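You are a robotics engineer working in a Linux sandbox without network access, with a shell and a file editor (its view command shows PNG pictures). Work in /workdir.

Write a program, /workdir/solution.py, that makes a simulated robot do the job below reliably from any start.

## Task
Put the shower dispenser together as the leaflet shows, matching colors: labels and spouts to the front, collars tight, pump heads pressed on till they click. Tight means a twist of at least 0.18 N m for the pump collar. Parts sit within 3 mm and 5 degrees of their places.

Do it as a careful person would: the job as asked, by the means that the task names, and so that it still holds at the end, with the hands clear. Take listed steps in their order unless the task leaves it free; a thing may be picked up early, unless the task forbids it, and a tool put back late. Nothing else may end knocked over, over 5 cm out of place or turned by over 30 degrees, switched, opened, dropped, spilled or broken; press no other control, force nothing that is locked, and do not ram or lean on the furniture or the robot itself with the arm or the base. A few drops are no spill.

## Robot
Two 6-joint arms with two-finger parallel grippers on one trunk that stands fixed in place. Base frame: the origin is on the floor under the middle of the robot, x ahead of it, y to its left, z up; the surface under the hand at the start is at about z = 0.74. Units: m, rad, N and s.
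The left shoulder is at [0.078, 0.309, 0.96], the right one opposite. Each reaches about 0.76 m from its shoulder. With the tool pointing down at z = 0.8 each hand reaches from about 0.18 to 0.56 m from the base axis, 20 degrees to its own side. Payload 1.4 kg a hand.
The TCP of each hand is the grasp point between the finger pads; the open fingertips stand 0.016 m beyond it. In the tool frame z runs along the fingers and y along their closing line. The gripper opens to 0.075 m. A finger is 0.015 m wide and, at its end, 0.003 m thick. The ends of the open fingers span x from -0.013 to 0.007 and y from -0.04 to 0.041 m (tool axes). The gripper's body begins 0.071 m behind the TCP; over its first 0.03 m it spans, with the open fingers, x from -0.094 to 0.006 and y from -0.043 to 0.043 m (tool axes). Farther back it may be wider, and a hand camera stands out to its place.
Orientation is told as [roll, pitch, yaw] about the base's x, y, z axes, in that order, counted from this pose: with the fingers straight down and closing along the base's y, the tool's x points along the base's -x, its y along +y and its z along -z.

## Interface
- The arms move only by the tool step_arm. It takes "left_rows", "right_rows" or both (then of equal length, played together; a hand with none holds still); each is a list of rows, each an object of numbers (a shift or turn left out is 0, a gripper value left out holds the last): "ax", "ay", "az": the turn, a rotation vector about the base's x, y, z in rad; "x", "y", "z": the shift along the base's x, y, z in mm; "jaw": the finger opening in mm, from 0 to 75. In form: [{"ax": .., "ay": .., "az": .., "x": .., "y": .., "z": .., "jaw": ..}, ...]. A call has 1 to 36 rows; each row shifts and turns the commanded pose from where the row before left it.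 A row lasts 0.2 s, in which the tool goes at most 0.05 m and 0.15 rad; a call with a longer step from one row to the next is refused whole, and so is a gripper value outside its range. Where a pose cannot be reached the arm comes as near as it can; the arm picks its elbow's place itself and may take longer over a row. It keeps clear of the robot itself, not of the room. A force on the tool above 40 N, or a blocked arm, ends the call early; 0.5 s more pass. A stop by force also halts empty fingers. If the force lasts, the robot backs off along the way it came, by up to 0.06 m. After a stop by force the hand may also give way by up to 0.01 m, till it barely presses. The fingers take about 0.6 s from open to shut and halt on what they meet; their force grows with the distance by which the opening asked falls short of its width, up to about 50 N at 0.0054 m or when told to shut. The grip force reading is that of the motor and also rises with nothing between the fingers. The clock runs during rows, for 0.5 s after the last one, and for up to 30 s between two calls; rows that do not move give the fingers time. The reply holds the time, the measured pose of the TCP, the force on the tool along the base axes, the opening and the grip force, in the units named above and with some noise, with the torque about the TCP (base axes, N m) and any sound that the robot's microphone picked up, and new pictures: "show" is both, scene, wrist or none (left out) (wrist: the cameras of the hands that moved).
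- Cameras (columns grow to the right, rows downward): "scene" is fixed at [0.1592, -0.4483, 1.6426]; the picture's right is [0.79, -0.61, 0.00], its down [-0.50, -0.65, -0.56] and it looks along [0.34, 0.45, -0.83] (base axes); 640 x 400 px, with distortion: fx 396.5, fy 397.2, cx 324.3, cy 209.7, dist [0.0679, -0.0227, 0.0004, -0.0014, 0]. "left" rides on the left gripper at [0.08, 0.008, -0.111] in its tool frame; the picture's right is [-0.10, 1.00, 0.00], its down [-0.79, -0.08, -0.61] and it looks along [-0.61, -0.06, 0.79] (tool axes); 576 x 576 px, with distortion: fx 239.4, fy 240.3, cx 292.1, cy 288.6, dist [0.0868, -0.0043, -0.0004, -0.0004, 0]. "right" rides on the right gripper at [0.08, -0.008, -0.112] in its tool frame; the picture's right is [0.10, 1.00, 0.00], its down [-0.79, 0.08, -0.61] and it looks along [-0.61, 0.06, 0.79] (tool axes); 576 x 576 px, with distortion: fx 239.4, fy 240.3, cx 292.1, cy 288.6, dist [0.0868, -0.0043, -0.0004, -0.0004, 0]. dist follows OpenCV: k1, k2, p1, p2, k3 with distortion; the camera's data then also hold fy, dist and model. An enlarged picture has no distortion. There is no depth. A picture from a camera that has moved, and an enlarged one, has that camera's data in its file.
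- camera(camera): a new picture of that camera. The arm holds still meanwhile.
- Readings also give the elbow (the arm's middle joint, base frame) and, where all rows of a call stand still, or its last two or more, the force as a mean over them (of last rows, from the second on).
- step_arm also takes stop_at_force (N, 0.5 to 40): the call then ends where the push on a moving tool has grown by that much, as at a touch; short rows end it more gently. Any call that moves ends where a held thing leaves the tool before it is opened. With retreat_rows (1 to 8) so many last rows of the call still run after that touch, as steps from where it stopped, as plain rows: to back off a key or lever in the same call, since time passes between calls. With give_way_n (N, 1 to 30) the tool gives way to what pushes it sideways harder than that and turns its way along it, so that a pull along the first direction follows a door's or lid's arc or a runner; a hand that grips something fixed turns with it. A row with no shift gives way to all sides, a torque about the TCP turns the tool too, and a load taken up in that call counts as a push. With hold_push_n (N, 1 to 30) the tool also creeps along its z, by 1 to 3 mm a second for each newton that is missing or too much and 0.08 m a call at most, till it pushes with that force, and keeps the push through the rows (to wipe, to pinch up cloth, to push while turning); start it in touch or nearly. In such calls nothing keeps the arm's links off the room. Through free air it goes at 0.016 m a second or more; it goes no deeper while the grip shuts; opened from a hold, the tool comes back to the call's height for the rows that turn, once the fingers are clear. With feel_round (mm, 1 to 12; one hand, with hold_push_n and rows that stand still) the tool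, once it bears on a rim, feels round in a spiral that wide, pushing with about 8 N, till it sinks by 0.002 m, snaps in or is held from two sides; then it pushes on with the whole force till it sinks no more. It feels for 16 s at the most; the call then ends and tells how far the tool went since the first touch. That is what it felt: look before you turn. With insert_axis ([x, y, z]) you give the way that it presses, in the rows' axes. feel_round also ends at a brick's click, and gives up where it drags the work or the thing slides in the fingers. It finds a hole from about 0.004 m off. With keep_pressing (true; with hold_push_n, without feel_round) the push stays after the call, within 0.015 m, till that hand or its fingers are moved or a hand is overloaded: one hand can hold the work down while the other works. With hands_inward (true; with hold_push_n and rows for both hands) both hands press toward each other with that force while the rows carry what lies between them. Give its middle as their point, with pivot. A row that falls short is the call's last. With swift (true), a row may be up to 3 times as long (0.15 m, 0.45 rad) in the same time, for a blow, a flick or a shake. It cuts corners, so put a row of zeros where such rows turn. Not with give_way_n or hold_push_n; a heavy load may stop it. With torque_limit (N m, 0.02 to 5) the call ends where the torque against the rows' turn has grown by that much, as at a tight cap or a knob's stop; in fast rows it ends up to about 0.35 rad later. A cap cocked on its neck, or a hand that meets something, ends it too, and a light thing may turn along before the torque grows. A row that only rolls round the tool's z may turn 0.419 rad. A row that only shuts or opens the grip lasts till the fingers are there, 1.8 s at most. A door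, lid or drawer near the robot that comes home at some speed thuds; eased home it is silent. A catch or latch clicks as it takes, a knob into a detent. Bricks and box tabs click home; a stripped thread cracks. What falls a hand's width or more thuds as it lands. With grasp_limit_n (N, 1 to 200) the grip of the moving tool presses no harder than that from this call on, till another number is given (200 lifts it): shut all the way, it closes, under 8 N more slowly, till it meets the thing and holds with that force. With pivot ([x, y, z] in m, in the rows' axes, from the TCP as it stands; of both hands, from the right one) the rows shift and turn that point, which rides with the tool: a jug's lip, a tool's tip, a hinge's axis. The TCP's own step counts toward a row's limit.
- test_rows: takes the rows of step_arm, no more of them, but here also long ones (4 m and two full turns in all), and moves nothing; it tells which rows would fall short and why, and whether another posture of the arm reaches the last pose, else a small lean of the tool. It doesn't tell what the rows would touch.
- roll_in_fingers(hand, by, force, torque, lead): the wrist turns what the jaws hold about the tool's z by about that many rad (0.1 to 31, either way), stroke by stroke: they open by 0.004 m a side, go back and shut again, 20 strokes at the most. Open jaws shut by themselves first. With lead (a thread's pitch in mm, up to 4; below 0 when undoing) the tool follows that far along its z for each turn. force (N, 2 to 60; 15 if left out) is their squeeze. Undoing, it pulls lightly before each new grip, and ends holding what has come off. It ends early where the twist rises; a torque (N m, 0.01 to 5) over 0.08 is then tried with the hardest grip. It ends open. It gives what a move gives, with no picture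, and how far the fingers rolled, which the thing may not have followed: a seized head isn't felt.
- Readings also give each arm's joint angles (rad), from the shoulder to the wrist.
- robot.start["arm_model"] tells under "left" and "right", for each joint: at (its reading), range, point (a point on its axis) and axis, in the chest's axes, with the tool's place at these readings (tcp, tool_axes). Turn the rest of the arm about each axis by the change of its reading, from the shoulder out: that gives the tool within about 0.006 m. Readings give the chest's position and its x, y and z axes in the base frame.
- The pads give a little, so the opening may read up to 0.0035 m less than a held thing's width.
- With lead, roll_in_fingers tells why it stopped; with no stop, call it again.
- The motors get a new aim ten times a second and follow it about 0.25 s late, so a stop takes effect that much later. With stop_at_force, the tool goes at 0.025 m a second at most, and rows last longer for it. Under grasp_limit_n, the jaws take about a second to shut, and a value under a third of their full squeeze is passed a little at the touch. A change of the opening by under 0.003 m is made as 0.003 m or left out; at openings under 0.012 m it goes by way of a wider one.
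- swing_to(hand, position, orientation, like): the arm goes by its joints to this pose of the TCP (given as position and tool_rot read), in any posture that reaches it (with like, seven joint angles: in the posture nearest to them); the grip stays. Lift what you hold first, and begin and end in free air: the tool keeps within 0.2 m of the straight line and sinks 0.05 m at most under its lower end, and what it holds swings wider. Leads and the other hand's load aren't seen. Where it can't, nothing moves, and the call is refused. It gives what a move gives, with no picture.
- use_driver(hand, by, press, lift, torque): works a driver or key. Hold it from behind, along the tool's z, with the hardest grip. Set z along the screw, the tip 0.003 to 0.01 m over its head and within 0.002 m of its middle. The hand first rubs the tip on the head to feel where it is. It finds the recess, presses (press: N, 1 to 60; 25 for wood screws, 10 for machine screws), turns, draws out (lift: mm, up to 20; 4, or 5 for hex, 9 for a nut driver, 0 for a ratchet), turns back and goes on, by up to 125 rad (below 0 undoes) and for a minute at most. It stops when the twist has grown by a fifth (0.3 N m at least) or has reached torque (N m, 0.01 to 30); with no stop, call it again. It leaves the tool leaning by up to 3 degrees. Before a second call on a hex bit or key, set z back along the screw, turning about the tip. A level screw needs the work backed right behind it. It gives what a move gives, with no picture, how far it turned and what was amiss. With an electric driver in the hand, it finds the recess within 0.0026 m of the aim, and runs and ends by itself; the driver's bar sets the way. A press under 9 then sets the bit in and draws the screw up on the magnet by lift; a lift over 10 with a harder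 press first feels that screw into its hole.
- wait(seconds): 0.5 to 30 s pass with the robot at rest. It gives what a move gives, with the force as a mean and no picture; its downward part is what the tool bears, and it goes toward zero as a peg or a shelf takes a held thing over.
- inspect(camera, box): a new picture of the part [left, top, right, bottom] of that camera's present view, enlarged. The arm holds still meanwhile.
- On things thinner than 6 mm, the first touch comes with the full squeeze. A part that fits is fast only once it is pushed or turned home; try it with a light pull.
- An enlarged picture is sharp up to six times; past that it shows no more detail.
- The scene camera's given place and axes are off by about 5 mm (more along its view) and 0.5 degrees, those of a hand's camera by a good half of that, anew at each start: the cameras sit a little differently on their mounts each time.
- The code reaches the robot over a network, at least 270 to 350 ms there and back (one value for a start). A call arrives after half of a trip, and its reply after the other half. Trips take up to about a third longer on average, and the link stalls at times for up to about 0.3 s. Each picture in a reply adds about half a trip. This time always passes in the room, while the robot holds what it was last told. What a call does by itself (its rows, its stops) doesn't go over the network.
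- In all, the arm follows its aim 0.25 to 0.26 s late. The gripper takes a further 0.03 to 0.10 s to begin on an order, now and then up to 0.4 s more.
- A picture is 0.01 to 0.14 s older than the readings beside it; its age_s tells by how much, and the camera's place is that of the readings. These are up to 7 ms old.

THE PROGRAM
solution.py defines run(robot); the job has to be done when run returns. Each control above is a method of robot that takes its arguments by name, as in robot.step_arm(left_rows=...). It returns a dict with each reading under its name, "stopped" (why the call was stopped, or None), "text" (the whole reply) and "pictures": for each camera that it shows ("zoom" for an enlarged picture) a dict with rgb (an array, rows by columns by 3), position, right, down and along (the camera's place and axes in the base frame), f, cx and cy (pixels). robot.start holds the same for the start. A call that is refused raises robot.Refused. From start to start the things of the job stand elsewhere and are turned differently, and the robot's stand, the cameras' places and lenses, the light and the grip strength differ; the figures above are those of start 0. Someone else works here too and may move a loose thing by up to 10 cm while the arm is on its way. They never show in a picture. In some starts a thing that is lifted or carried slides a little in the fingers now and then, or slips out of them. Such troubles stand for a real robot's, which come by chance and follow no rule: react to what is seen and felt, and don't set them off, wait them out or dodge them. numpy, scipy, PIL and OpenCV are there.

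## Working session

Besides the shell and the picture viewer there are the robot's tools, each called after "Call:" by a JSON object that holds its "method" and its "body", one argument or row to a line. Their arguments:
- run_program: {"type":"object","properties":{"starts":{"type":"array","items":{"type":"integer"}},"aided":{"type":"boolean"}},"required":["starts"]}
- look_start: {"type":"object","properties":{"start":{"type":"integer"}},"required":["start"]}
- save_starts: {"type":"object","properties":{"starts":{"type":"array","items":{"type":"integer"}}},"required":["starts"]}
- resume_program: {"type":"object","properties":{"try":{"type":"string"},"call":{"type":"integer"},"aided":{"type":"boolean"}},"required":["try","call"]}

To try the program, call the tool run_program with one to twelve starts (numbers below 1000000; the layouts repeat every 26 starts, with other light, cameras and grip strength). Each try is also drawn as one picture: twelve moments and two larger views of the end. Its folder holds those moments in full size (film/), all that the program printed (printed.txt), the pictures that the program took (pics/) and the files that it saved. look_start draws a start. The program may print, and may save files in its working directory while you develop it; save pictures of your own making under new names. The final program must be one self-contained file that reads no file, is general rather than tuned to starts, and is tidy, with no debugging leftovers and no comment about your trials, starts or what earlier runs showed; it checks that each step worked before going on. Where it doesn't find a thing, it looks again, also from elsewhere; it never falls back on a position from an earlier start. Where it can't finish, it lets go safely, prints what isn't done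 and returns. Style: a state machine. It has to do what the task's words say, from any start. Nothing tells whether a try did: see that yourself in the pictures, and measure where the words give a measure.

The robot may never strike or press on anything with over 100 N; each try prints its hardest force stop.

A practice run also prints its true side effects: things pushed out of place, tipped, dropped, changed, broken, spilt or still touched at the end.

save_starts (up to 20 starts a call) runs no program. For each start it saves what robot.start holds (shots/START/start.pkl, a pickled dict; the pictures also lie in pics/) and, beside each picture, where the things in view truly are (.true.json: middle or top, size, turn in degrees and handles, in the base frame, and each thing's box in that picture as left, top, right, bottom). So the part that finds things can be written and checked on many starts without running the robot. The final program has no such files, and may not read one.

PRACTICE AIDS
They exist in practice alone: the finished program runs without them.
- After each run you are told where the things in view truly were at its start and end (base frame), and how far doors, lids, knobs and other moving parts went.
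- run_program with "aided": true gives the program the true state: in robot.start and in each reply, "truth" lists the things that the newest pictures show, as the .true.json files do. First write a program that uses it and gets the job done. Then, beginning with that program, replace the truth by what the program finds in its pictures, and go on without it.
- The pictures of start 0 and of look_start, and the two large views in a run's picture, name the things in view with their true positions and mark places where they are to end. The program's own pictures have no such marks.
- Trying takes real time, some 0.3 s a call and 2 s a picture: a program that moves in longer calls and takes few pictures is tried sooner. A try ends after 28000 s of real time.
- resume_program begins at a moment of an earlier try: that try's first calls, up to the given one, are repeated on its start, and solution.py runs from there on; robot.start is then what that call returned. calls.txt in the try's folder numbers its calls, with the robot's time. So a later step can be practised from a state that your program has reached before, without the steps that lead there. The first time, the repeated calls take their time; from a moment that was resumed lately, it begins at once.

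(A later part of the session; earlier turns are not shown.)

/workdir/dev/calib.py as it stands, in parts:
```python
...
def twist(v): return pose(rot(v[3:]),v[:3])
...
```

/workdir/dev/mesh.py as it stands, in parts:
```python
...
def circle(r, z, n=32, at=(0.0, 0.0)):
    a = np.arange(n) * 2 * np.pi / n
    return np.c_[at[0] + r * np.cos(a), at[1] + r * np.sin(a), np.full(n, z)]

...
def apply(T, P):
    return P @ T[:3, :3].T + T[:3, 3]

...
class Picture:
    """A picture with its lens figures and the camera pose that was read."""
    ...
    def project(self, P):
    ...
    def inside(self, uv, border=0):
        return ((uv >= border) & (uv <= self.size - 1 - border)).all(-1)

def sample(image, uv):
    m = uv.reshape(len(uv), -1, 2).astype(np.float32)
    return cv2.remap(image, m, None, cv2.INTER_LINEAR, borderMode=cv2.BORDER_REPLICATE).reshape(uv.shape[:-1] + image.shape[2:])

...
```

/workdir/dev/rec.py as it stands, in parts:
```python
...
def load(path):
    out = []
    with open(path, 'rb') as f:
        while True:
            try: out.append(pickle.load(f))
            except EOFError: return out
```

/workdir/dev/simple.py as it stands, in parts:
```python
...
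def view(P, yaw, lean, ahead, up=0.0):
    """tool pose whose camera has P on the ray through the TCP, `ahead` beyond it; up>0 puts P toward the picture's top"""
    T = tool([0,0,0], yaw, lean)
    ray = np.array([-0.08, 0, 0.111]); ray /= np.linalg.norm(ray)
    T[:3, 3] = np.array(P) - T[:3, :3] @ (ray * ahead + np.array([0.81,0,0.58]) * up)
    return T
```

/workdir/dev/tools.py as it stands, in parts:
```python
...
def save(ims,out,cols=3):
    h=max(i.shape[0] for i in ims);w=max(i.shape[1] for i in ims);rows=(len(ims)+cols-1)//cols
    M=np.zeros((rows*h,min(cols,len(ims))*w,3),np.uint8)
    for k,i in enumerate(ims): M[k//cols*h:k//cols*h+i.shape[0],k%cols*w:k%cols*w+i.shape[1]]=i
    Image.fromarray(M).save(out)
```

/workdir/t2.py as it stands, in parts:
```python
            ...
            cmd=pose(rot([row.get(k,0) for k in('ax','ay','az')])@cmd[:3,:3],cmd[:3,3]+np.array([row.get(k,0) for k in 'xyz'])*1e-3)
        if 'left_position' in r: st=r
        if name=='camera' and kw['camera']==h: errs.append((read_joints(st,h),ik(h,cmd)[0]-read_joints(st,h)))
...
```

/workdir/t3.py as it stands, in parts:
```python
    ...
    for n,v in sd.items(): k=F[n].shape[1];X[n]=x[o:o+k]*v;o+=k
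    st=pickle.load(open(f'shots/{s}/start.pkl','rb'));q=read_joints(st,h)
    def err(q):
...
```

View /workdir/v/a.png

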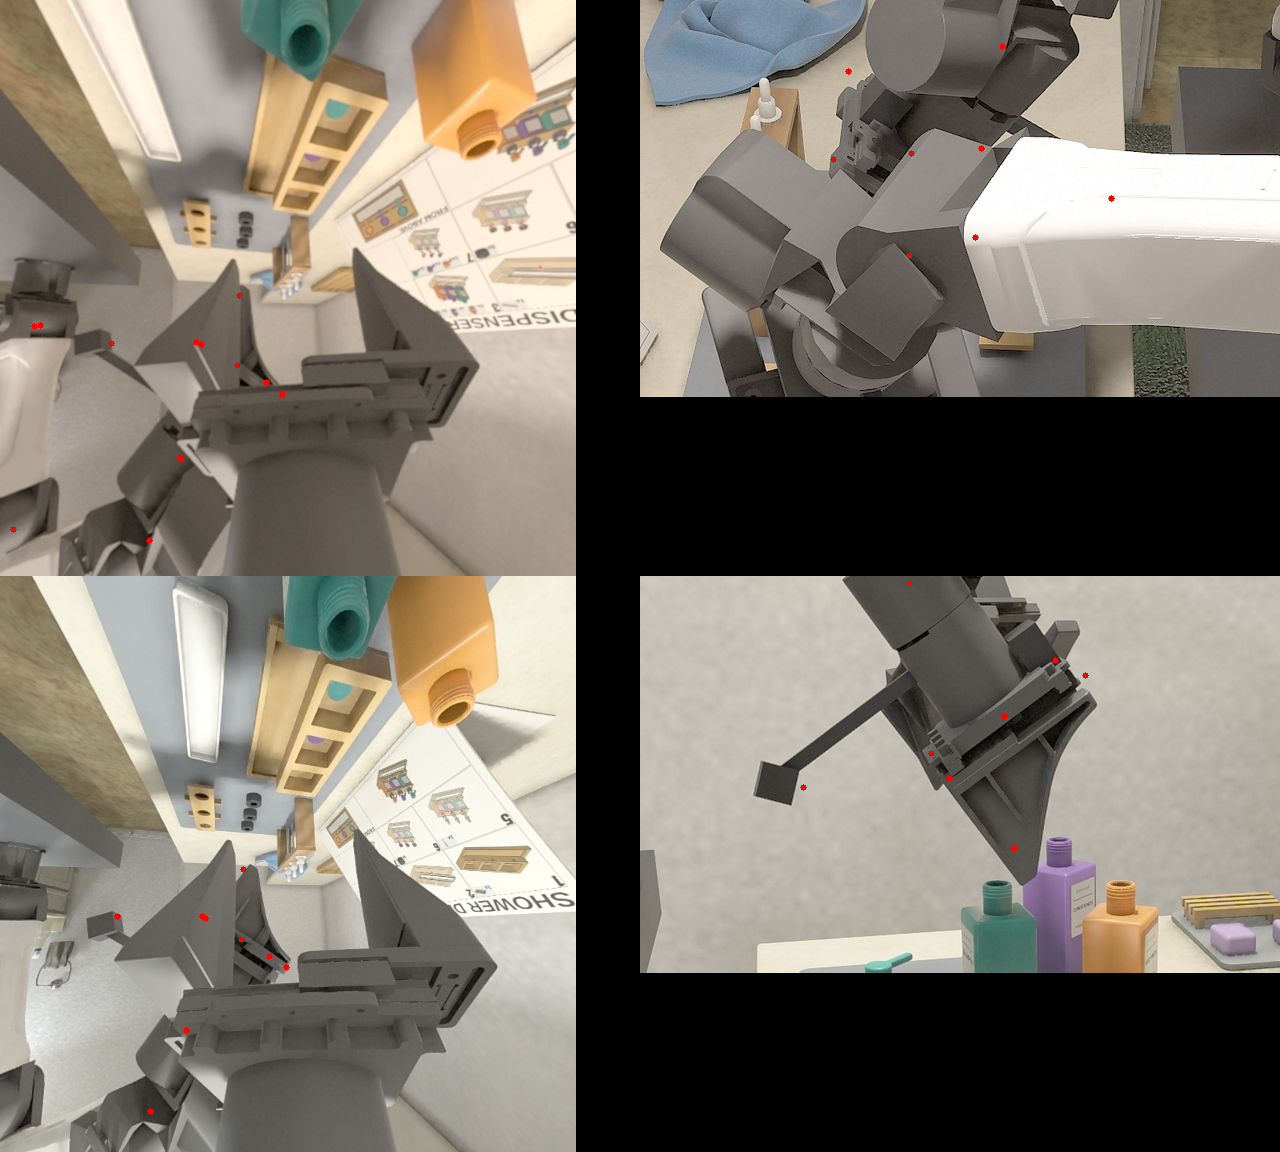

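Call:
{"method": "save_starts", "body": {
  "starts": [26,27,28,29,30,31,32,34,35,36,37,38,52,53,54,55,56,57,58,60]
}}

```text
shots/26: start.pkl, pics/000_scene.true.json, pics/000_right.true.json, pics/000_left.true.json
shots/27: start.pkl, pics/000_scene.true.json, pics/000_right.true.json, pics/000_left.true.json
shots/28: start.pkl, pics/000_scene.true.json, pics/000_right.true.json, pics/000_left.true.json
shots/29: start.pkl, pics/000_scene.true.json, pics/000_right.true.json, pics/000_left.true.json
shots/30: start.pkl, pics/000_scene.true.json, pics/000_right.true.json, pics/000_left.true.json
shots/31: start.pkl, pics/000_scene.true.json, pics/000_right.true.json, pics/000_left.true.json
shots/32: start.pkl, pics/000_scene.true.json, pics/000_right.true.json, pics/000_left.true.json
shots/34: start.pkl, pics/000_scene.true.json, pics/000_right.true.json, pics/000_left.true.json
shots/35: start.pkl, pics/000_scene.true.json, pics/000_right.true.json, pics/000_left.true.json
shots/36: start.pkl, pics/000_scene.true.json, pics/000_right.true.json, pics/000_left.true.json
shots/37: start.pkl, pics/000_scene.true.json, pics/000_right.true.json, pics/000_left.true.json
shots/38: start.pkl, pics/000_scene.true.json, pics/000_right.true.json, pics/000_left.true.json
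shots/52: start.pkl, pics/000_scene.true.json, pics/000_right.true.json, pics/000_left.true.json
shots/53: start.pkl, pics/000_scene.true.json, pics/000_right.true.json, pics/000_left.true.json
shots/54: start.pkl, pics/000_scene.true.json, pics/000_right.true.json, pics/000_left.true.json
shots/55: start.pkl, pics/000_scene.true.json, pics/000_right.true.json, pics/000_left.true.json
shots/56: start.pkl, pics/000_scene.true.json, pics/000_right.true.json, pics/000_left.true.json
shots/57: start.pkl, pics/000_scene.true.json, pics/000_right.true.json, pics/000_left.true.json
shots/58: start.pkl, pics/000_scene.true.json, pics/000_right.true.json, pics/000_left.true.json
shots/60: start.pkl, pics/000_scene.true.json, pics/000_right.true.json, pics/000_left.true.json
```

```bash
cd /workdir && python3 - <<'E'
import sys,pickle,os,json,glob;sys.path.insert(0,'/workdir/dev')
from tools import *
S={};leaf=[]
for dname in sorted(glob.glob('shots/*'),key=lambda x:int(x[6:])):
    st=pickle.load(open(dname+'/start.pkl','rb'))
    th=json.load(open(dname+'/pics/000_scene.true.json'))['things']
    al=sum([json.load(open(dname+f'/pics/000_{c}.true.json'))['things'] for c in ('scene','left','right')],[])
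    y=[t for t in al if 'yoke' in t['name']][0]['centre'];b=np.array([y[0]+.095,y[1]+.255,0])
    for t in {t['name']:t for t in al}.values():
        if not any(k in t['name'] for k in ('bottle','pump','yoke','trough','board','holder')) or 'soap' in t['name']: leaf.append((dname[6:],t['name'],(np.array(t['centre'])-b).round(3).tolist(),t['size'],t['yaw'],t['tilt']))
    p=Picture(st['pictures']['scene']);hsv=cv2.cvtColor(p.rgb,cv2.COLOR_RGB2HSV_FULL).astype(float)
    def at(P):
        u=p.project(apply(inv(p.read),np.array([P])))[0].round().astype(int)
        return hsv[u[1],u[0]] if p.inside(u) else None
    for t in th:
        c=np.array(t['centre'])
        pts=[c] if 'yoke' not in t['name'] else [c+[0,.034,.003]]
        if 'bottle' in t['name']: pts=[c+[0,0,.036],c+[0,0,-.02]] if not t['tilt'] else []
        for P in pts:
            v=at(P)
            if v is not None: S.setdefault(t['name'],[]).append(v)
    for P in ([-.13,-.13,.748],[.1,-.14,.748],[-.13,.37,.748]):
        v=at(b+P)
        if v is not None: S.setdefault('mat',[]).append(v)
for k,v in S.items():
    v=np.array(v)*[360/256,1/255,1]
    print(k[:24].ljust(24),len(v),'H',np.percentile(v[:,0],[10,30,50,70,90]).round(),'S',np.percentile(v[:,1],[10,30,50,70,90]).round(2),'V',np.percentile(v[:,2],[10,50,90]).round())
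for l in leaf: print(l)
E
```

```text
square shampoo bottle    58 H [ 77. 169. 172. 174. 177.] S [0.1  0.47 0.56 0.64 0.81] V [ 68. 121. 178.]
dip tube pump            99 H [28. 30. 31. 32. 40.] S [0.1  0.22 0.42 0.48 0.53] V [ 87. 152. 195.]
square conditioner bottl 48 H [204. 270. 274. 277. 281.] S [0.35 0.4  0.44 0.47 0.56] V [ 83. 134. 198.]
square body wash bottle  60 H [24. 25. 27. 28. 31.] S [0.5  0.7  0.77 0.81 0.91] V [131. 177. 245.]
bamboo neck yoke         33 H [30. 32. 34. 37. 38.] S [0.18 0.39 0.45 0.54 0.56] V [ 43. 191. 230.]
long drip trough         33 H [14. 35. 44. 57. 84.] S [0.01 0.04 0.06 0.09 0.12] V [135. 218. 255.]
pump collar              99 H [  0.  30.  60. 147. 217.] S [0.02 0.04 0.06 0.11 0.19] V [ 17.  50. 116.]
teal pump head           33 H [ 75. 167. 173. 176. 195.] S [0.05 0.15 0.27 0.41 0.59] V [ 57. 122. 213.]
purple pump head         33 H [ 20. 226. 264. 269. 277.] S [0.03 0.11 0.2  0.34 0.4 ] V [ 81. 139. 219.]
orange pump head         33 H [20. 25. 30. 30. 43.] S [0.07 0.18 0.4  0.56 0.67] V [ 82. 154. 236.]
dispenser board          25 H [27. 31. 34. 37. 40.] S [0.08 0.39 0.49 0.53 0.56] V [ 56. 179. 219.]
bamboo dispenser holder  25 H [26. 32. 34. 37. 57.] S [0.17 0.41 0.45 0.52 0.66] V [ 50. 168. 236.]
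mat                      97 H [ 28.  39. 187. 208. 229.] S [0.03 0.04 0.06 0.09 0.23] V [ 88. 153. 187.]
```

```bash
cd /workdir && python3 - <<'E'
import sys,pickle,os,json,glob;sys.path.insert(0,'/workdir/dev')
from tools import *
ims=[]
for s in (0,1,2,3,4,6,7,8,9,11,12,36):
    dname=f'shots/{s}';st=pickle.load(open(dname+'/start.pkl','rb'))
    al=sum([json.load(open(dname+f'/pics/000_{c}.true.json'))['things'] for c in ('scene','left','right')],[])
    y=[t for t in al if 'yoke' in t['name']][0]['centre'];b=np.array([y[0]+.095,y[1]+.255,0])
    p=Picture(st['pictures']['scene'])
    X,Y=np.meshgrid(np.arange(.5,-.35,-.003),np.arange(.65,-.65,-.003),indexing='ij')
    P=np.stack([X,Y,X*0+.742],-1)+b
    uv=p.project(apply(inv(p.read),P));im=sample(p.rgb,uv)*p.inside(uv)[...,None].astype(np.uint8)
    for x in np.arange(-.3,.5,.1):
        for yy in np.arange(-.6,.65,.1): cv2.circle(im,(int((.65-yy)/.003),int((.5-x)/.003)),2 if abs(x)>.01 and abs(yy)>.01 else 3,(255,0,0),-1)
    cv2.putText(im,str(s),(5,20),0,.7,(255,255,0),2);ims.append(im)
save(ims,'v/a.png',3)
E
```

```text
(no output)
```

View /workdir/v/a.png

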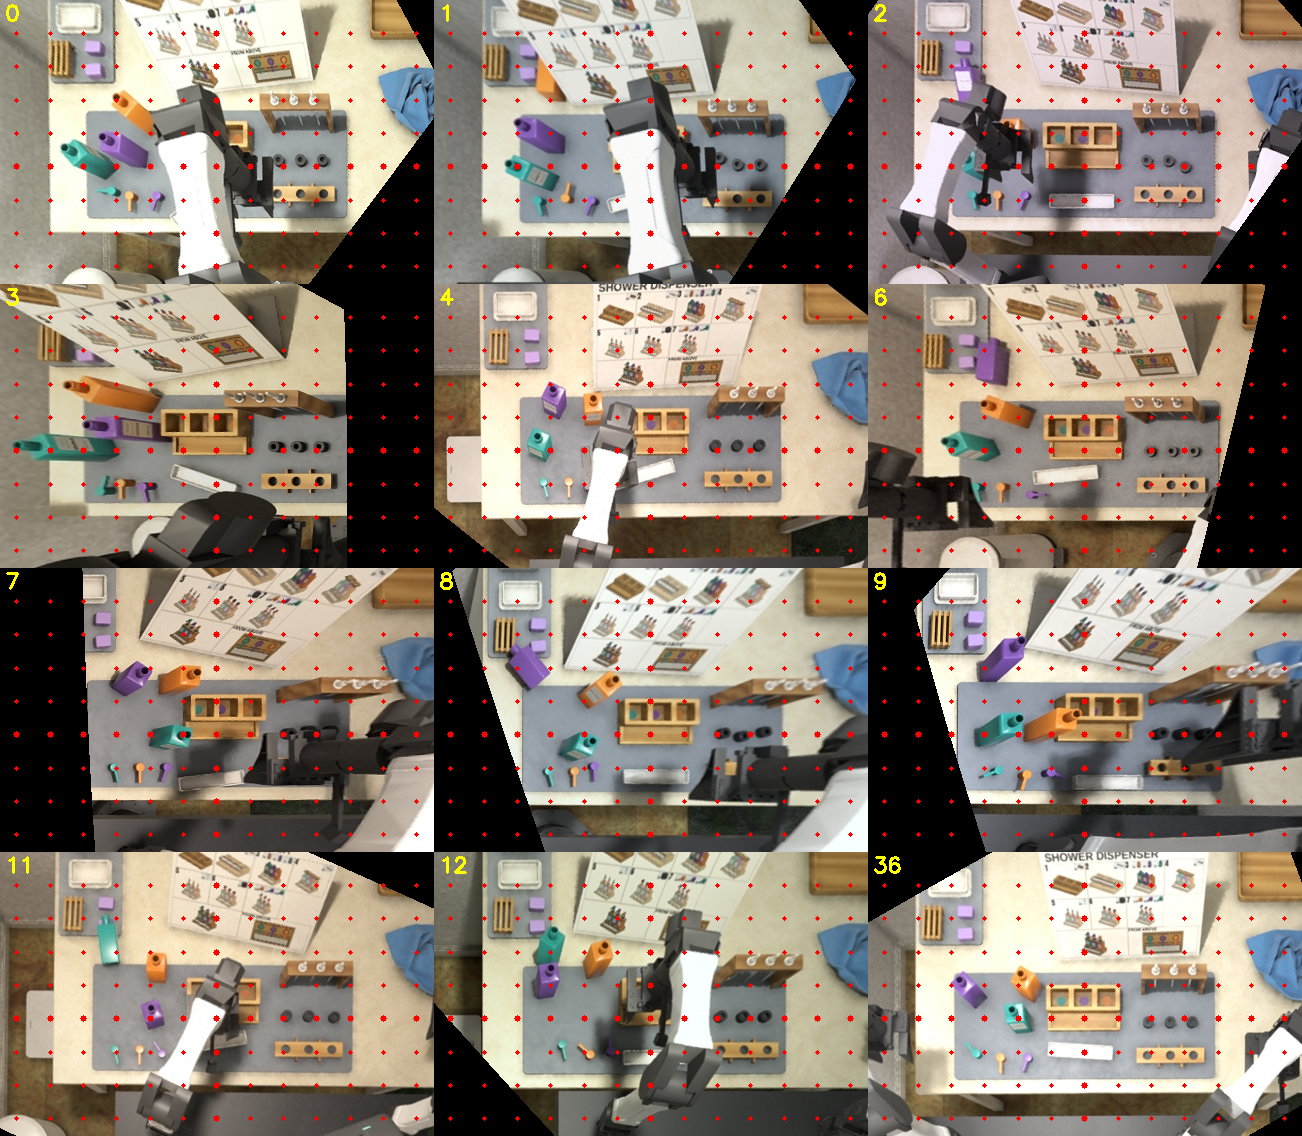

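```bash
mkdir -p /workdir/src && cd /workdir/src && cat > a_geometry.py <<'E'
"""Puts the shower dispenser together.

The readings of the arms are some degrees off and their joints stick, so the program keeps one joint estimate of
the arms' errors and of all parts. Every picture corrects it by matching the parts' outlines. A state machine takes
the parts through the leaflet's steps and checks each of them before it goes on.

Units are m, rad and N; shapes are given in mm. A pose is a 4 x 4 matrix, a twist is (shift, turn).
"""
from dataclasses import dataclass, field
from functools import lru_cache

import cv2
import numpy as np
from scipy.spatial.transform import Rotation

MM = 1e-3
DEG = np.pi / 180
X, Y, Z = 0, 1, 2
TABLE, MAT = 0.740, 0.748


# ------------------------------------------------------------------------------------------------- rigid motions

def shift(x=0.0, y=0.0, z=0.0):
    """Translations; arrays give a stack of them."""
    T = np.tile(np.eye(4), np.broadcast(x, y, z).shape + (1, 1))
    T[..., X, 3], T[..., Y, 3], T[..., Z, 3] = x, y, z
    return T


def turn(axis, angle):
    """Rotations about a coordinate axis; an array gives a stack of them."""
    T = np.tile(np.eye(4), np.shape(angle) + (1, 1))
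    a, b = (axis + 1) % 3, (axis + 2) % 3
    T[..., a, a] = T[..., b, b] = np.cos(angle)
    T[..., b, a], T[..., a, b] = np.sin(angle), -np.sin(angle)
    return T


def pose(R, p):
    T = shift(*p)
    T[:3, :3] = R
    return T


def inverse(T):
    return np.linalg.inv(T)


def apply(T, points):
    return points @ np.swapaxes(T[..., :3, :3], -1, -2) + T[..., None, :3, 3]


def skew(v):
    return np.cross(np.eye(3), np.asarray(v)[..., None, :])


def rotvec(T):
    return Rotation.from_matrix(T[..., :3, :3]).as_rotvec()


def sweep(w):
    """Maps a twist's linear part to the shift that it gives while it turns by w."""
    a, W = max(np.linalg.norm(w), 1e-4), skew(w)
    return np.eye(3) + (1 - np.cos(a)) / a ** 2 * W + (a - np.sin(a)) / a ** 3 * W @ W


def motion(twist):
    return pose(Rotation.from_rotvec(twist[3:]).as_matrix(), sweep(twist[3:]) @ twist[:3])


def twist_of(T):
    w = rotvec(T)
    return np.r_[np.linalg.solve(sweep(w), T[:3, 3]), w]


def adjoint(T):
    R = T[:3, :3]
    return np.block([[R, skew(T[:3, 3]) @ R], [np.zeros((3, 3)), R]])


def length(v):
    return np.linalg.norm(v, axis=-1)


def unit(v):
    return v / (length(v)[..., None] + 1e-30)


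def ramp(value, zero, one):
    return np.clip((value - zero) / (one - zero), 0, 1)


def spread(shifts, turns):
    """Standard deviations of a twist, from mm and degrees."""
    return np.r_[np.ones(3) * shifts * MM, np.ones(3) * turns * DEG]


# ---------------------------------------------------------------------------------------------------- kinematics

SIDES = {'left': 1.0, 'right': -1.0}
DOWN = turn(Y, np.pi)
UPPER_ARM, FOREARM, WRIST = 0.264, np.array([0.245, 0.0, 0.06]), 0.074
TCP = np.array([0.044, 0.0, 0.1663])
ELBOW_BEND = np.arctan2(FOREARM[Z], FOREARM[X])
AXES = (Z, Y, Y, Y, X, Z)
LINKS = (np.eye(4), shift(x=0.02), shift(z=UPPER_ARM) @ turn(Y, -np.pi / 2), shift(*FOREARM) @ turn(Y, -np.pi / 2),
         shift(z=-WRIST), np.eye(4))
LOWEST = np.array([-1.9, -1.536, ELBOW_BEND + 0.2, -1.536, -1.536, -2.059])
HIGHEST = np.array([1.9, 2.059, 2.8, 1.536, 1.536, 2.059])


def chain(base, q):
    """The frames of the six joints and of the tool, for joint angles of shape (..., 6)."""
    frames = [base]
    for k, (link, axis) in enumerate(zip(LINKS, AXES)):
        frames.append(frames[-1] @ link @ turn(axis, q[..., k]))
    return np.stack(frames[1:] + [frames[-1] @ DOWN @ shift(*TCP)], -3)


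def joint_twists(frames):
    """The twist that each joint gives the tool, as the columns of a matrix."""
    axes = frames[np.arange(6), :3, AXES]
    return np.c_[np.cross(frames[:6, :3, 3], axes), axes].T


def joints_for(base, tool):
    """Joint angles for tool poses. Out of reach the elbow's angle goes on falling, beyond its limit."""
    T = inverse(base) @ tool
    wrist = T[..., :3, 3] - T[..., :3, :3] @ TCP
    yaw = np.arctan2(wrist[..., Y], wrist[..., X])
    M = turn(Z, -yaw) @ T @ DOWN
    pitch = np.arctan2(M[..., X, Z], M[..., Z, Z])
    out = np.hypot(wrist[..., X], wrist[..., Y]) - LINKS[1][X, 3] + WRIST * np.sin(pitch)
    up = wrist[..., Z] + WRIST * np.cos(pitch)
    fore = length(FOREARM)
    cosine = (out ** 2 + up ** 2 - UPPER_ARM ** 2 - fore ** 2) / (2 * UPPER_ARM * fore)
    bend = np.arccos(np.clip(cosine, -1, 1)) - np.maximum(cosine - 1, 0)
    shoulder = np.arctan2(out, up) - np.arctan2(fore * np.sin(bend), UPPER_ARM + fore * np.cos(bend))
    elbow = bend + ELBOW_BEND
    return np.stack([yaw, shoulder, elbow, pitch + np.pi - shoulder - elbow, -np.arcsin(np.clip(M[..., Y, Z], -1, 1)),
                     np.arctan2(M[..., Y, X], M[..., Y, Y])], -1)


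def leaning(heading, lean):
    """The tool's orientation with a level closing line, leaning from straight down towards the heading."""
    return turn(Z, heading) @ turn(Y, -np.asarray(lean)) @ DOWN


E
cat > b_shapes.py <<'E'
# -------------------------------------------------------------------------------------------------------- shapes

def ring(x0, x1, y0, y1, z, r=0.0, steps=4):
    """The counter-clockwise outline of a level rectangle with corners of radius r."""
    a = np.linspace(0, np.pi / 2, steps if r else 1) + np.arange(4)[:, None] * np.pi / 2
    x = np.array([[x1 - r], [x0 + r], [x0 + r], [x1 - r]]) + r * np.cos(a)
    y = np.array([[y1 - r], [y1 - r], [y0 + r], [y0 + r]]) + r * np.sin(a)
    return np.c_[x.ravel(), y.ravel(), np.full(a.size, z)]


def centred(x, y, z, r=0.0):
    return ring(-x, x, -y, y, z, r)


def lathe(*profile, y=0.0, steps=28):
    a = np.arange(steps) * 2 * np.pi / steps
    return [np.c_[max(r, 0.01) * np.cos(a), y + max(r, 0.01) * np.sin(a), np.full(steps, z)] for r, z in profile]


def closed(*rings):
    first, last = (0.999 * r.mean(0) + 0.001 * r for r in (rings[0], rings[-1]))
    return [first, *rings, last]


def block(x0, x1, y0, y1, z0, z1, r=0.0):
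    return closed(ring(x0, x1, y0, y1, z0, r), ring(x0, x1, y0, y1, z1, r))


class Shape:
    """A surface made of lofts, each a list of equally long rings. Solids give edges and take up room, details
    give only edges, and fillers only hide what is behind them."""

    def __init__(self, solids, details=(), fillers=()):
        ends, normals, triangles = [], [], []
        for k, loft in enumerate([*solids, *details, *fillers]):
            V = np.array(loft, float) * MM
            W = np.roll(V, -1, 1)
            N = unit(np.cross(W[1:] - V[:-1], V[1:] - W[:-1]))
            triangles += [np.stack([V[:-1], W[:-1], W[1:]], 2), np.stack([V[:-1], W[1:], V[1:]], 2)]
            if k < len(solids) + len(details):
                ends += [np.stack([V[1:-1], W[1:-1]], 2), np.stack([V[:-1], V[1:]], 2)]
                normals += [np.stack([N[:-1], N[1:]], 2), np.stack([np.roll(N, 1, 1), N], 2)]
        self.ends = np.vstack([e.reshape(-1, 2, 3) for e in ends])
        self.normals = np.vstack([n.reshape(-1, 2, 3) for n in normals])
        self.sharp = (self.normals[:, 0] * self.normals[:, 1]).sum(1) < 0.5
        t = np.vstack([t.reshape(-1, 3, 3) for t in triangles])
        self.triangles = t[length(np.cross(t[:, 1] - t[:, 0], t[:, 2] - t[:, 0])) > 2e-7]
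        self.pieces = [np.vstack(loft) * MM for loft in solids]
        low, high = (np.array([f(piece, 0) for piece in self.pieces]) for f in (np.min, np.max))
        self.middles, self.halves = (low + high) / 2, (high - low) / 2
        diagonal = np.array([np.abs(p - m)[:, :2].sum(1).max() for p, m in zip(self.pieces, self.middles)])
        self.corners = np.minimum((self.halves[:, :2].sum(1) - diagonal) / (2 - 2 ** 0.5), self.halves[:, :2].min(1))
        self.centre = (low.min(0) + high.max(0)) / 2
        self.radius = length(np.vstack(self.pieces) - self.centre).max()
        grids = [np.meshgrid(*[np.linspace(a, b, int((b - a) / 0.03) + 2) for a, b in zip(*box)])
                 for box in zip(low, high)]
        self.points = np.vstack([np.stack(g, -1).reshape(-1, 3) for g in grids])

    def distance(self, points):
        """How far points of the shape's frame are from its solids; negative inside."""
        d = np.abs(points[..., None, :] - self.middles) - self.halves
        x, y = d[..., X] + self.corners, d[..., Y] + self.corners
        side = np.hypot(np.maximum(x, 0), np.maximum(y, 0)) + np.minimum(np.maximum(x, y), 0) - self.corners
        return (np.hypot(np.maximum(side, 0), np.maximum(d[..., Z], 0))
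                + np.minimum(np.maximum(side, d[..., Z]), 0)).min(-1)


PITCH, SOCKET_X, FLOOR, BLOCK_TOP = 68.0, 25.5, 8.0, 36.0
SHOULDER, NECK_TOP, FLANGE, STEM_TOP = 106.3, 129.0, 108.0, 144.0
SOCKETS = (-PITCH, 0.0, PITCH)


def holder_shape():
    half, top = 26.7, BLOCK_TOP
    solids = [[centred(61.5, 106, 0, 4), centred(62.5, 107, 0, 4), centred(62.5, 107, FLOOR, 4)],
              [ring(-12.5, 61.5, -104, 104, FLOOR, 4), ring(-11.5, 62.5, -107, 107, FLOOR, 4),
               ring(-11.5, 62.5, -107, 107, top, 4), ring(-10.5, 61.5, -106, 106, top, 4)],
              block(-62.5, -55.2, -107, 107, FLOOR, 13), block(-55.2, -11.5, 97.3, 107, FLOOR, 13.7),
              block(-55.2, -11.5, -107, -97.3, FLOOR, 13.7)]
    sockets = [[ring(SOCKET_X - h, SOCKET_X + h, y - h, y + h, z, 2)
                for h, z in ((half + 1, top), (half, top), (half, FLOOR), (half - 1, FLOOR))] for y in SOCKETS]
    walls = [(-106, -PITCH - 27.2), (27.2 - PITCH, -27.2), (27.2, PITCH - 27.2), (PITCH + 27.2, 106)]
    fillers = [block(-61.5, 61.5, -106, 106, 0, FLOOR - 0.1), block(-10.5, SOCKET_X - 27.2, -106, 106, 1, top - 0.1),
               block(SOCKET_X + 27.2, 61.5, -106, 106, 1, top - 0.1)]
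    return Shape(solids, sockets, fillers + [block(-10.5, 61.5, a, b, 1, top - 0.1) for a, b in walls])


def bottle_shape():
    body = closed(*[centred(h, h, z, r) for h, z, r in ((24.5, 0, 3.3), (25.6, 0.4, 4), (26, 1.5, 4.3), (26, 103, 4.3),
                                                        (25.2, 105.3, 4), (23.5, SHOULDER, 3.3))])
    neck = lathe((12, SHOULDER), (12, 118), (12.4, 119.5), (12.4, 127), (11.4, NECK_TOP), (8.4, NECK_TOP), (8.4, 107))
    return Shape([body, neck])


def pump_shape():
    return Shape([lathe((0, 0), (1.3, 0), (2.5, 2.5), (2.5, 68), steps=12),
                  lathe((2.5, 68), (7.1, 78), (7.1, FLANGE)),
                  lathe((7.1, FLANGE), (11.5, FLANGE), (11.5, 111), (7, 111)),
                  lathe((7, 111), (7, 125), (6, 126), (4, 126)),
                  lathe((4, 126), (4, 142.8), (3, STEM_TOP), (0, STEM_TOP), steps=20)])


def head_shape():
    body = lathe((0, 0), (11, 0), (11, 12), (12.5, 13.5), (12.5, 21.5), (12.05, 22.55), (11, 23), (0, 23))
    spout = closed(*[ring(-4, 4, 15.5, 22.5, x, 1.5)[:, [2, 0, 1]] for x in (-45.5, -11)])
    return Shape([body, spout])


def trough_shape():
    return Shape([closed(centred(18.5, 93.5, 0, 4), centred(18.8, 93.8, 13.5, 4), centred(20.5, 95.5, 13.5, 5),
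                         centred(20.5, 95.5, 15, 5), centred(18.5, 93.5, 15, 4), centred(18, 93, 2, 3.5))])


def yoke_shape():
    plate = [centred(21, 99, 0), centred(22, 100, 0), centred(22, 100, 6), centred(21, 99, 6)]
    holes = [lathe((14.6, 6), (13.6, 6), (13.6, 0), (14.6, 0), y=y) for y in SOCKETS]
    bars = [(-99.5, -PITCH - 14), (14 - PITCH, -14), (14, PITCH - 14), (PITCH + 14, 99.5)]
    fillers = [block(-21.5, 21.5, a, b, 0.1, 5.9) for a, b in bars]
    return Shape([plate], holes, fillers + [block(a, a + 7.5, -99.5, 99.5, 0.1, 5.9) for a in (-21.5, 14)])


def rack_shape():
    return Shape([block(-20, 20, -90, 90, 111, 119), block(-20, 20, 80, 90, 0, 111), block(-20, 20, -90, -80, 0, 111)])


def collar_shape():
    return Shape([lathe((12.6, 15), (12.6, 0), (15.5, 0), (15.5, 18), (7.5, 18), (7.5, 15), (12.6, 15))])


@lru_cache(maxsize=64)
def hand_shape(jaw):
    """The fingers at an opening in mm, and the gripper's body, in the tool's frame."""
    h = jaw / 2
    cuts = ((-60, -90, 6.5, 3, 33), (-30, -46.8, 6.5, 2.3, 15.8), (-9.9, -27.6, 6.5, 0.7, 7.7), (13, -8, 8.7, 0, 1.9),
            (16, -3.2, 6.2, 0, 2))
    shape = Shape([closed(*[ring(a, b, h + inner, h + outer, z) for z, a, b, inner, outer in cuts]),
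                   closed(*[ring(a, b, -h - outer, -h - inner, z) for z, a, b, inner, outer in cuts])],
                  fillers=[block(-94, 8, -38 - h, 38 + h, -100, -57), block(-75, -13, -31, 31, -200, -100)])
    shape.sharp[:] = False
    return shape


FINGER_BALLS = np.array([(x, y, z, r) for xs, y, z, r in (
    ((3.5, -2), 1, 13.5, 2.5), ((3.5, -5, -12), 2, 4, 3), ((2.5, -10, -22), 4, -8, 4), ((0, -16, -32), 7, -22, 6.5),
    ((-3, -25, -48), 11, -38, 10), ((-9, -33, -56, -78), 17, -58, 16)) for x in xs]) * MM
BODY_BALLS = np.array([(x, y, -82, 17) for x in (-9, -44, -79) for y in (-28, 0, 28)] + [
    (-44, 0, -110, 33), (-44, 0, -140, 33), (-44, 0, -166, 45), (20, 2, -118, 7), (55, 5, -120, 7),
    (88, 8.5, -122.5, 17)]) * MM
TIPS, FINGERS = 16, 2 * len(FINGER_BALLS)


def hand_balls(jaw, side):
    """Balls (x, y, z, radius) that fill a hand, from the fingertips back."""
    finger = FINGER_BALLS + [0, jaw / 2, 0, 0]
    return np.vstack([np.stack([finger, finger * [1, -1, 1, 1]], 1).reshape(-1, 4), BODY_BALLS * [1, side, 1, 1]])


E
cat > c_vision.py <<'E'
# -------------------------------------------------------------------------------------------------------- vision

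HUES = {'teal': (172, 20, 0.20, 0.34), 'purple': (275, 24, 0.18, 0.32), 'orange': (23, 10, 0.45, 0.62),
        'wood': (32, 15, 0.24, 0.38)}
COLOURS = ('teal', 'purple', 'orange')


def sample(image, uv):
    places = uv.reshape(len(uv), -1, 2).astype(np.float32)
    values = cv2.remap(image, places, None, cv2.INTER_LINEAR, borderMode=cv2.BORDER_REPLICATE)
    return values.reshape(uv.shape[:-1] + image.shape[2:])


class Lens:
    def __init__(self, raw):
        self.f = np.array([raw['f'], raw.get('fy') or raw['f']], float)
        self.c = np.array([raw['cx'], raw['cy']], float) - 0.5
        self.dist = None if raw.get('dist') is None else np.array(raw['dist'], float)
        self.size = np.array(raw['rgb'].shape[1::-1])

    def project(self, points):
        xy = points[..., :2] / np.maximum(points[..., 2:], 1e-3)
        if self.dist is not None:
            k1, k2, p1, p2, k3 = self.dist
            x, y = xy[..., 0], xy[..., 1]
            r2 = np.minimum(x * x + y * y, 3.0)
            xy = xy * (1 + r2 * (k1 + r2 * (k2 + r2 * k3)))[..., None] + np.stack(
                [2 * p1 * x * y + p2 * (r2 + 2 * x * x), p1 * (r2 + 2 * y * y) + 2 * p2 * x * y], -1)
        return xy * self.f + self.c

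    def inside(self, uv, border=0):
        return ((uv >= border) & (uv <= self.size - 1 - border)).all(-1)


class Picture(Lens):
    def __init__(self, raw, camera):
        super().__init__(raw)
        self.camera = camera
        u, _, vt = np.linalg.svd(np.c_[raw['right'], raw['down'], raw['along']])
        self.read = pose(u @ vt, raw['position'])
        self.rgb = cv2.GaussianBlur(raw['rgb'].astype(np.float32), (0, 0), 0.7)
        self.hsv = cv2.cvtColor(cv2.GaussianBlur(self.rgb, (0, 0), 0.8), cv2.COLOR_RGB2HSV)
        self.maps = {}

    def likeness(self, tint):
        """How well each pixel goes with a tint, from 0 to 1."""
        if tint not in self.maps:
            hue, saturation, value = cv2.split(self.hsv)
            if tint in HUES:
                middle, width, pale, full = HUES[tint]
                like = ramp(np.abs(hue - middle), width + 6, width) * ramp(saturation, pale, full) * ramp(value, 8, 20)
            else:
                like = ramp(saturation * value / (value + 25), 0.4, 0.25)
                like *= ramp(value, 190, 130) if tint == 'black' else ramp(value, 25, 55)
            self.maps[tint] = like.astype(np.float32)
        return self.maps[tint]

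    def contrast(self, tint):
        """A map in which a thing of this tint stands higher than what is round it."""
        if tint in HUES:
            return self.likeness(tint)
        sign = -0.6 if tint == 'black' else 1.0
        return sign * np.log(self.hsv[..., 2] + 10) + 0.6 * self.likeness(tint)


def hidden(points, triangles):
    """Which points lie behind any of the triangles, all in the camera's frame."""
    out = np.zeros(len(points), bool)
    if not len(points):
        return out
    flat, seen = triangles[..., :2] / np.maximum(triangles[..., 2:], 1e-3), points[:, :2] / points[:, 2:]
    depth = triangles[..., Z]
    overlap = ((flat.max(1) >= seen.min(0)) & (flat.min(1) <= seen.max(0))).all(1)
    t = triangles[(depth.max(1) > 0.005) & (depth.min(1) < points[:, Z].max()) & (overlap | (depth.min(1) < 0.005))]
    normals = np.cross(t[:, 1] - t[:, 0], t[:, 2] - t[:, 0])
    level = (normals * t[:, 0]).sum(1)
    t, normals, level = t[level < 0], normals[level < 0], level[level < 0]
    sides = np.cross(t, np.roll(t, -1, 1))
    i, j = np.nonzero((points @ sides[:, 0].T <= 0) & (points @ sides[:, 1].T <= 0) & (points @ sides[:, 2].T <= 0))
    share = level[j] / np.minimum((points[i] * normals[j]).sum(1), -1e-20)
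    out[i[(1 - share) * length(points[i]) > 0.0008]] = True
    return out


def outline(picture, shape, T, blockers, most=330):
    """Points of the shape's frame along its visible edges, the edges' outward normals in the picture, and which of
    the points lie on its silhouette. T is the shape's pose in the camera's frame."""
    A, B = apply(T, shape.ends[:, 0]), apply(T, shape.ends[:, 1])
    N = shape.normals @ T[:3, :3].T
    facing = (N * (A + B)[:, None]).sum(2) < 0
    rim = facing[:, 0] != facing[:, 1]
    edge = np.nonzero((rim | (shape.sharp & facing[:, 0])) & (np.minimum(A[:, Z], B[:, Z]) > 0.02))[0]
    span = length(picture.project(B[edge]) - picture.project(A[edge])) + 1e-9
    total = np.r_[0, np.cumsum(span)]
    places = np.arange(1.0, total[-1], max(2.5, total[-1] / 4000))
    k = np.searchsorted(total, places) - 1
    edge, t = edge[k], (places - total[k]) / span[k]
    t = (t * A[edge, Z] / (t * A[edge, Z] + (1 - t) * B[edge, Z]))[:, None]
    P = A[edge] + (B[edge] - A[edge]) * t
    keep = np.nonzero(picture.inside(picture.project(P), 4))[0]
    keep = keep[::1 + len(keep) // (2 * most)]
    keep = keep[~hidden(P[keep], np.vstack([apply(T, shape.triangles), blockers]))]
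    edge, P = edge[keep], P[keep]
    uv = picture.project(P)
    normal = unit(picture.project(P + (B[edge] - A[edge]) * 1e-3) - uv)[:, ::-1] * [1, -1]
    normal *= np.where(((picture.project(P + 1e-4 * N[edge].sum(1)) - uv) * normal).sum(1) < 0, -1, 1)[:, None]
    return apply(inverse(T), P), normal, rim[edge]


def edges_near(picture, tint, uv, normal, rim, reach):
    """For each point, the offsets along its normal of the edges that could be the thing's, and their worth."""
    steps = np.arange(-reach - 3, reach + 4)
    along = normal[:, ::-1] * [-1, 1]
    grid = (uv[:, None, None] + normal[:, None, None] * steps[:, None, None]
            + along[:, None, None] * np.array([-2.0, -1.0, 0.0, 1.0, 2.0])[:, None])
    patch = sample(picture.rgb, grid)
    colour = patch.mean(2)
    slope = length(colour[:, 2:] - colour[:, :-2])
    before, here, after = slope[:, 1:-3], slope[:, 2:-2], slope[:, 3:-1]
    log = np.log(patch + 10)
    across = ((log[:, 4:-2] - log[:, 2:-4]).mean(2) ** 2).sum(2) / 4
    skewed = ((log[:, 3:-3, 3:] - log[:, 3:-3, :2]).mean(2) ** 2).sum(2) / 9
    worth = ((here >= before) & (here > after)) * across / (across + 3 * skewed + 0.035 ** 2)
    like = sample(picture.likeness(tint), grid[:, :, 2])
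    inner, outer = like[:, :-6], like[:, 6:]
    if tint in HUES:
        worth *= np.where(rim[:, None], 0.1 + inner * (0.9 - 0.25 * outer), 0.1 + 0.7 * np.maximum(inner, outer))
    else:
        worth *= 0.25 + 0.75 * inner
    if tint == 'black':
        worth *= np.where(rim[:, None] & (colour[:, 5:-1] < colour[:, 1:-5]).all(2), 0.4, 1.0)
    offsets = steps[3:-3] + np.clip(0.5 * (before - after) / np.minimum(before - 2 * here + after, -1e-9), -0.5, 0.5)
    best = np.argsort(-worth, 1)[:, :6 if reach > 8 else 3]
    return np.take_along_axis(offsets, best, 1), np.take_along_axis(worth, best, 1)


@dataclass
class Match:
    """What a picture says of a pose T: the cost of a twist d from it is d' info d / 2 - pull' d. Support is the share
    of the outline that was found."""
    T: np.ndarray
    info: np.ndarray = None
    pull: np.ndarray = None
    support: float = 0.0
    points: int = 0


def register(picture, shape, tint, T, cov, blockers):
    """Matches a shape's edges to the picture, from many guesses drawn round T with the covariance cov."""
    root = np.linalg.cholesky(cov + 1e-12 * np.eye(6))
    random = np.random.default_rng(0)
    z, scatter = np.zeros(6), np.eye(6)
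    for guesses in (70, 12, 1):
        here = T @ motion(root @ z)
        points, normal, rim = outline(picture, shape, here, blockers)
        if len(points) < 12:
            return Match(T)
        P = apply(here, points)
        uv = picture.project(P)
        gain = np.stack([((picture.project(P + 1e-5 * a) - uv) * normal).sum(1) for a in here[:3, :3].T], 1) / 1e-5
        J = np.c_[gain, np.cross(points, gain)]
        A = J @ root
        doubt = np.percentile(np.sqrt(((A @ scatter) * A).sum(1)), 80)
        blur = picture.f[0] / np.median(P[:, Z]) * 0.2 * MM
        fine = max(0.9, blur)
        offsets, worth = edges_near(picture, tint, uv, normal, rim, int(min(2.8 * doubt + 2 * fine + 1, 70)))
        offsets += (A @ z)[:, None]
        share = min(1.0, 25 / len(points))
        trials = z + random.standard_normal((guesses, 6)) @ np.linalg.cholesky(scatter).T
        trials[0] = z
        for width in np.geomspace(max(fine, 0.45 * doubt), fine, 7):
            near = worth * np.exp(-0.5 * ((offsets - (trials @ A.T)[..., None]) / width) ** 2)
            total = near.sum(2) + 1e-12
            target = (near * offsets).sum(2) / total
            weight = total / (total + 0.2) * share / (0.12 + blur ** 2 + 0.25 * (width - fine) ** 2)
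            H = (A.T * weight[:, None]) @ A + np.eye(6)
            trials = np.linalg.solve(H, ((weight * target) @ A)[..., None])[..., 0]
        support = near.max(2).mean(1)
        k = np.argmax(support - 0.006 * (trials ** 2).sum(1))
        match = Match(here, (J.T * weight[k]) @ J, (weight[k] * (target[k] - A @ z)) @ J, support[k], len(points))
        z = trials[k]
        scatter = np.linalg.inv(np.eye(6) + (H[k] - np.eye(6)) * (0.004 if guesses > 12 else 0.1))
    return match


def bright_spots(picture, view, contrast, height, size, count):
    """Places at a height over the table where the map shows a spot of about this size. View is the inverse of the
    camera's pose."""
    step = 0.004
    x, y = np.meshgrid(np.arange(0.15, 0.86, step), np.arange(-0.62, 0.66, step), indexing='ij')
    places = np.stack([x, y, np.full(x.shape, height)], -1)
    P = apply(view, places)
    uv = picture.project(P)
    seen = (picture.inside(uv) & (P[..., Z] > 0.05)).astype(np.float32)
    values = sample(contrast, uv) * seen
    narrow, wide = (cv2.GaussianBlur(values, (0, 0), s / step) / (cv2.GaussianBlur(seen, (0, 0), s / step) + 1e-6)
                    for s in (0.3 * size, 0.9 * size))
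    spot = (narrow - wide) * seen
    peak = (spot > 0.05) & (spot == cv2.dilate(spot, np.ones((7, 7), np.uint8)))
    return places[peak][np.argsort(-spot[peak])[:count]]


def overlay(picture, view, contrast, shape, poses, play):
    """Slides the silhouettes of a shape at poses of one place over the map, up to play metres. Gives for each how
    well it stands out where it does so best, and the pose that has it there."""
    centre = apply(poses, shape.centre[None]).mean((0, 1))
    C = apply(view, centre[None])[0]
    ground = np.stack([picture.project(C + 1e-3 * view[:3, a]) - picture.project(C) for a in (X, Y)], 1) / 1e-3
    scale = np.linalg.norm(ground, 2)
    cell, rim = scale * (shape.radius + play) / 45, min(0.3 * shape.radius, 0.009) * scale
    half, slack = 52, int(play * scale / cell)
    offsets = np.stack(np.meshgrid(*[np.arange(-half, half + 1)] * 2), -1)
    uv = picture.project(C) + offsets * cell
    patch = sample(contrast, uv)
    patch[~picture.inside(uv)] = np.median(patch)
    band = cv2.getStructuringElement(cv2.MORPH_ELLIPSE, (2 * max(1, round(rim / cell)) + 1,) * 2)
    found = []
    for T in poses:
        mask = np.zeros((2 * (half - slack) + 1,) * 2, np.uint8)
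        for piece in shape.pieces:
            corners = (picture.project(apply(view @ T, piece)) - picture.project(C)) / cell + half - slack
            cv2.fillConvexPoly(mask, cv2.convexHull(np.int32(np.clip(corners, -999, 999) * 16)), 1, shift=4)
        border = cv2.dilate(mask, band) - mask
        template = np.float32(mask / max(mask.sum(), 1) - border / max(border.sum(), 1))
        _, score, _, place = cv2.minMaxLoc(cv2.matchTemplate(patch, template, cv2.TM_CCORR))
        found.append((score, shift(*np.linalg.lstsq(ground, (np.array(place) - slack) * cell, rcond=0.05)[0]) @ T))
    return found


E
```

```text
(no output)
```

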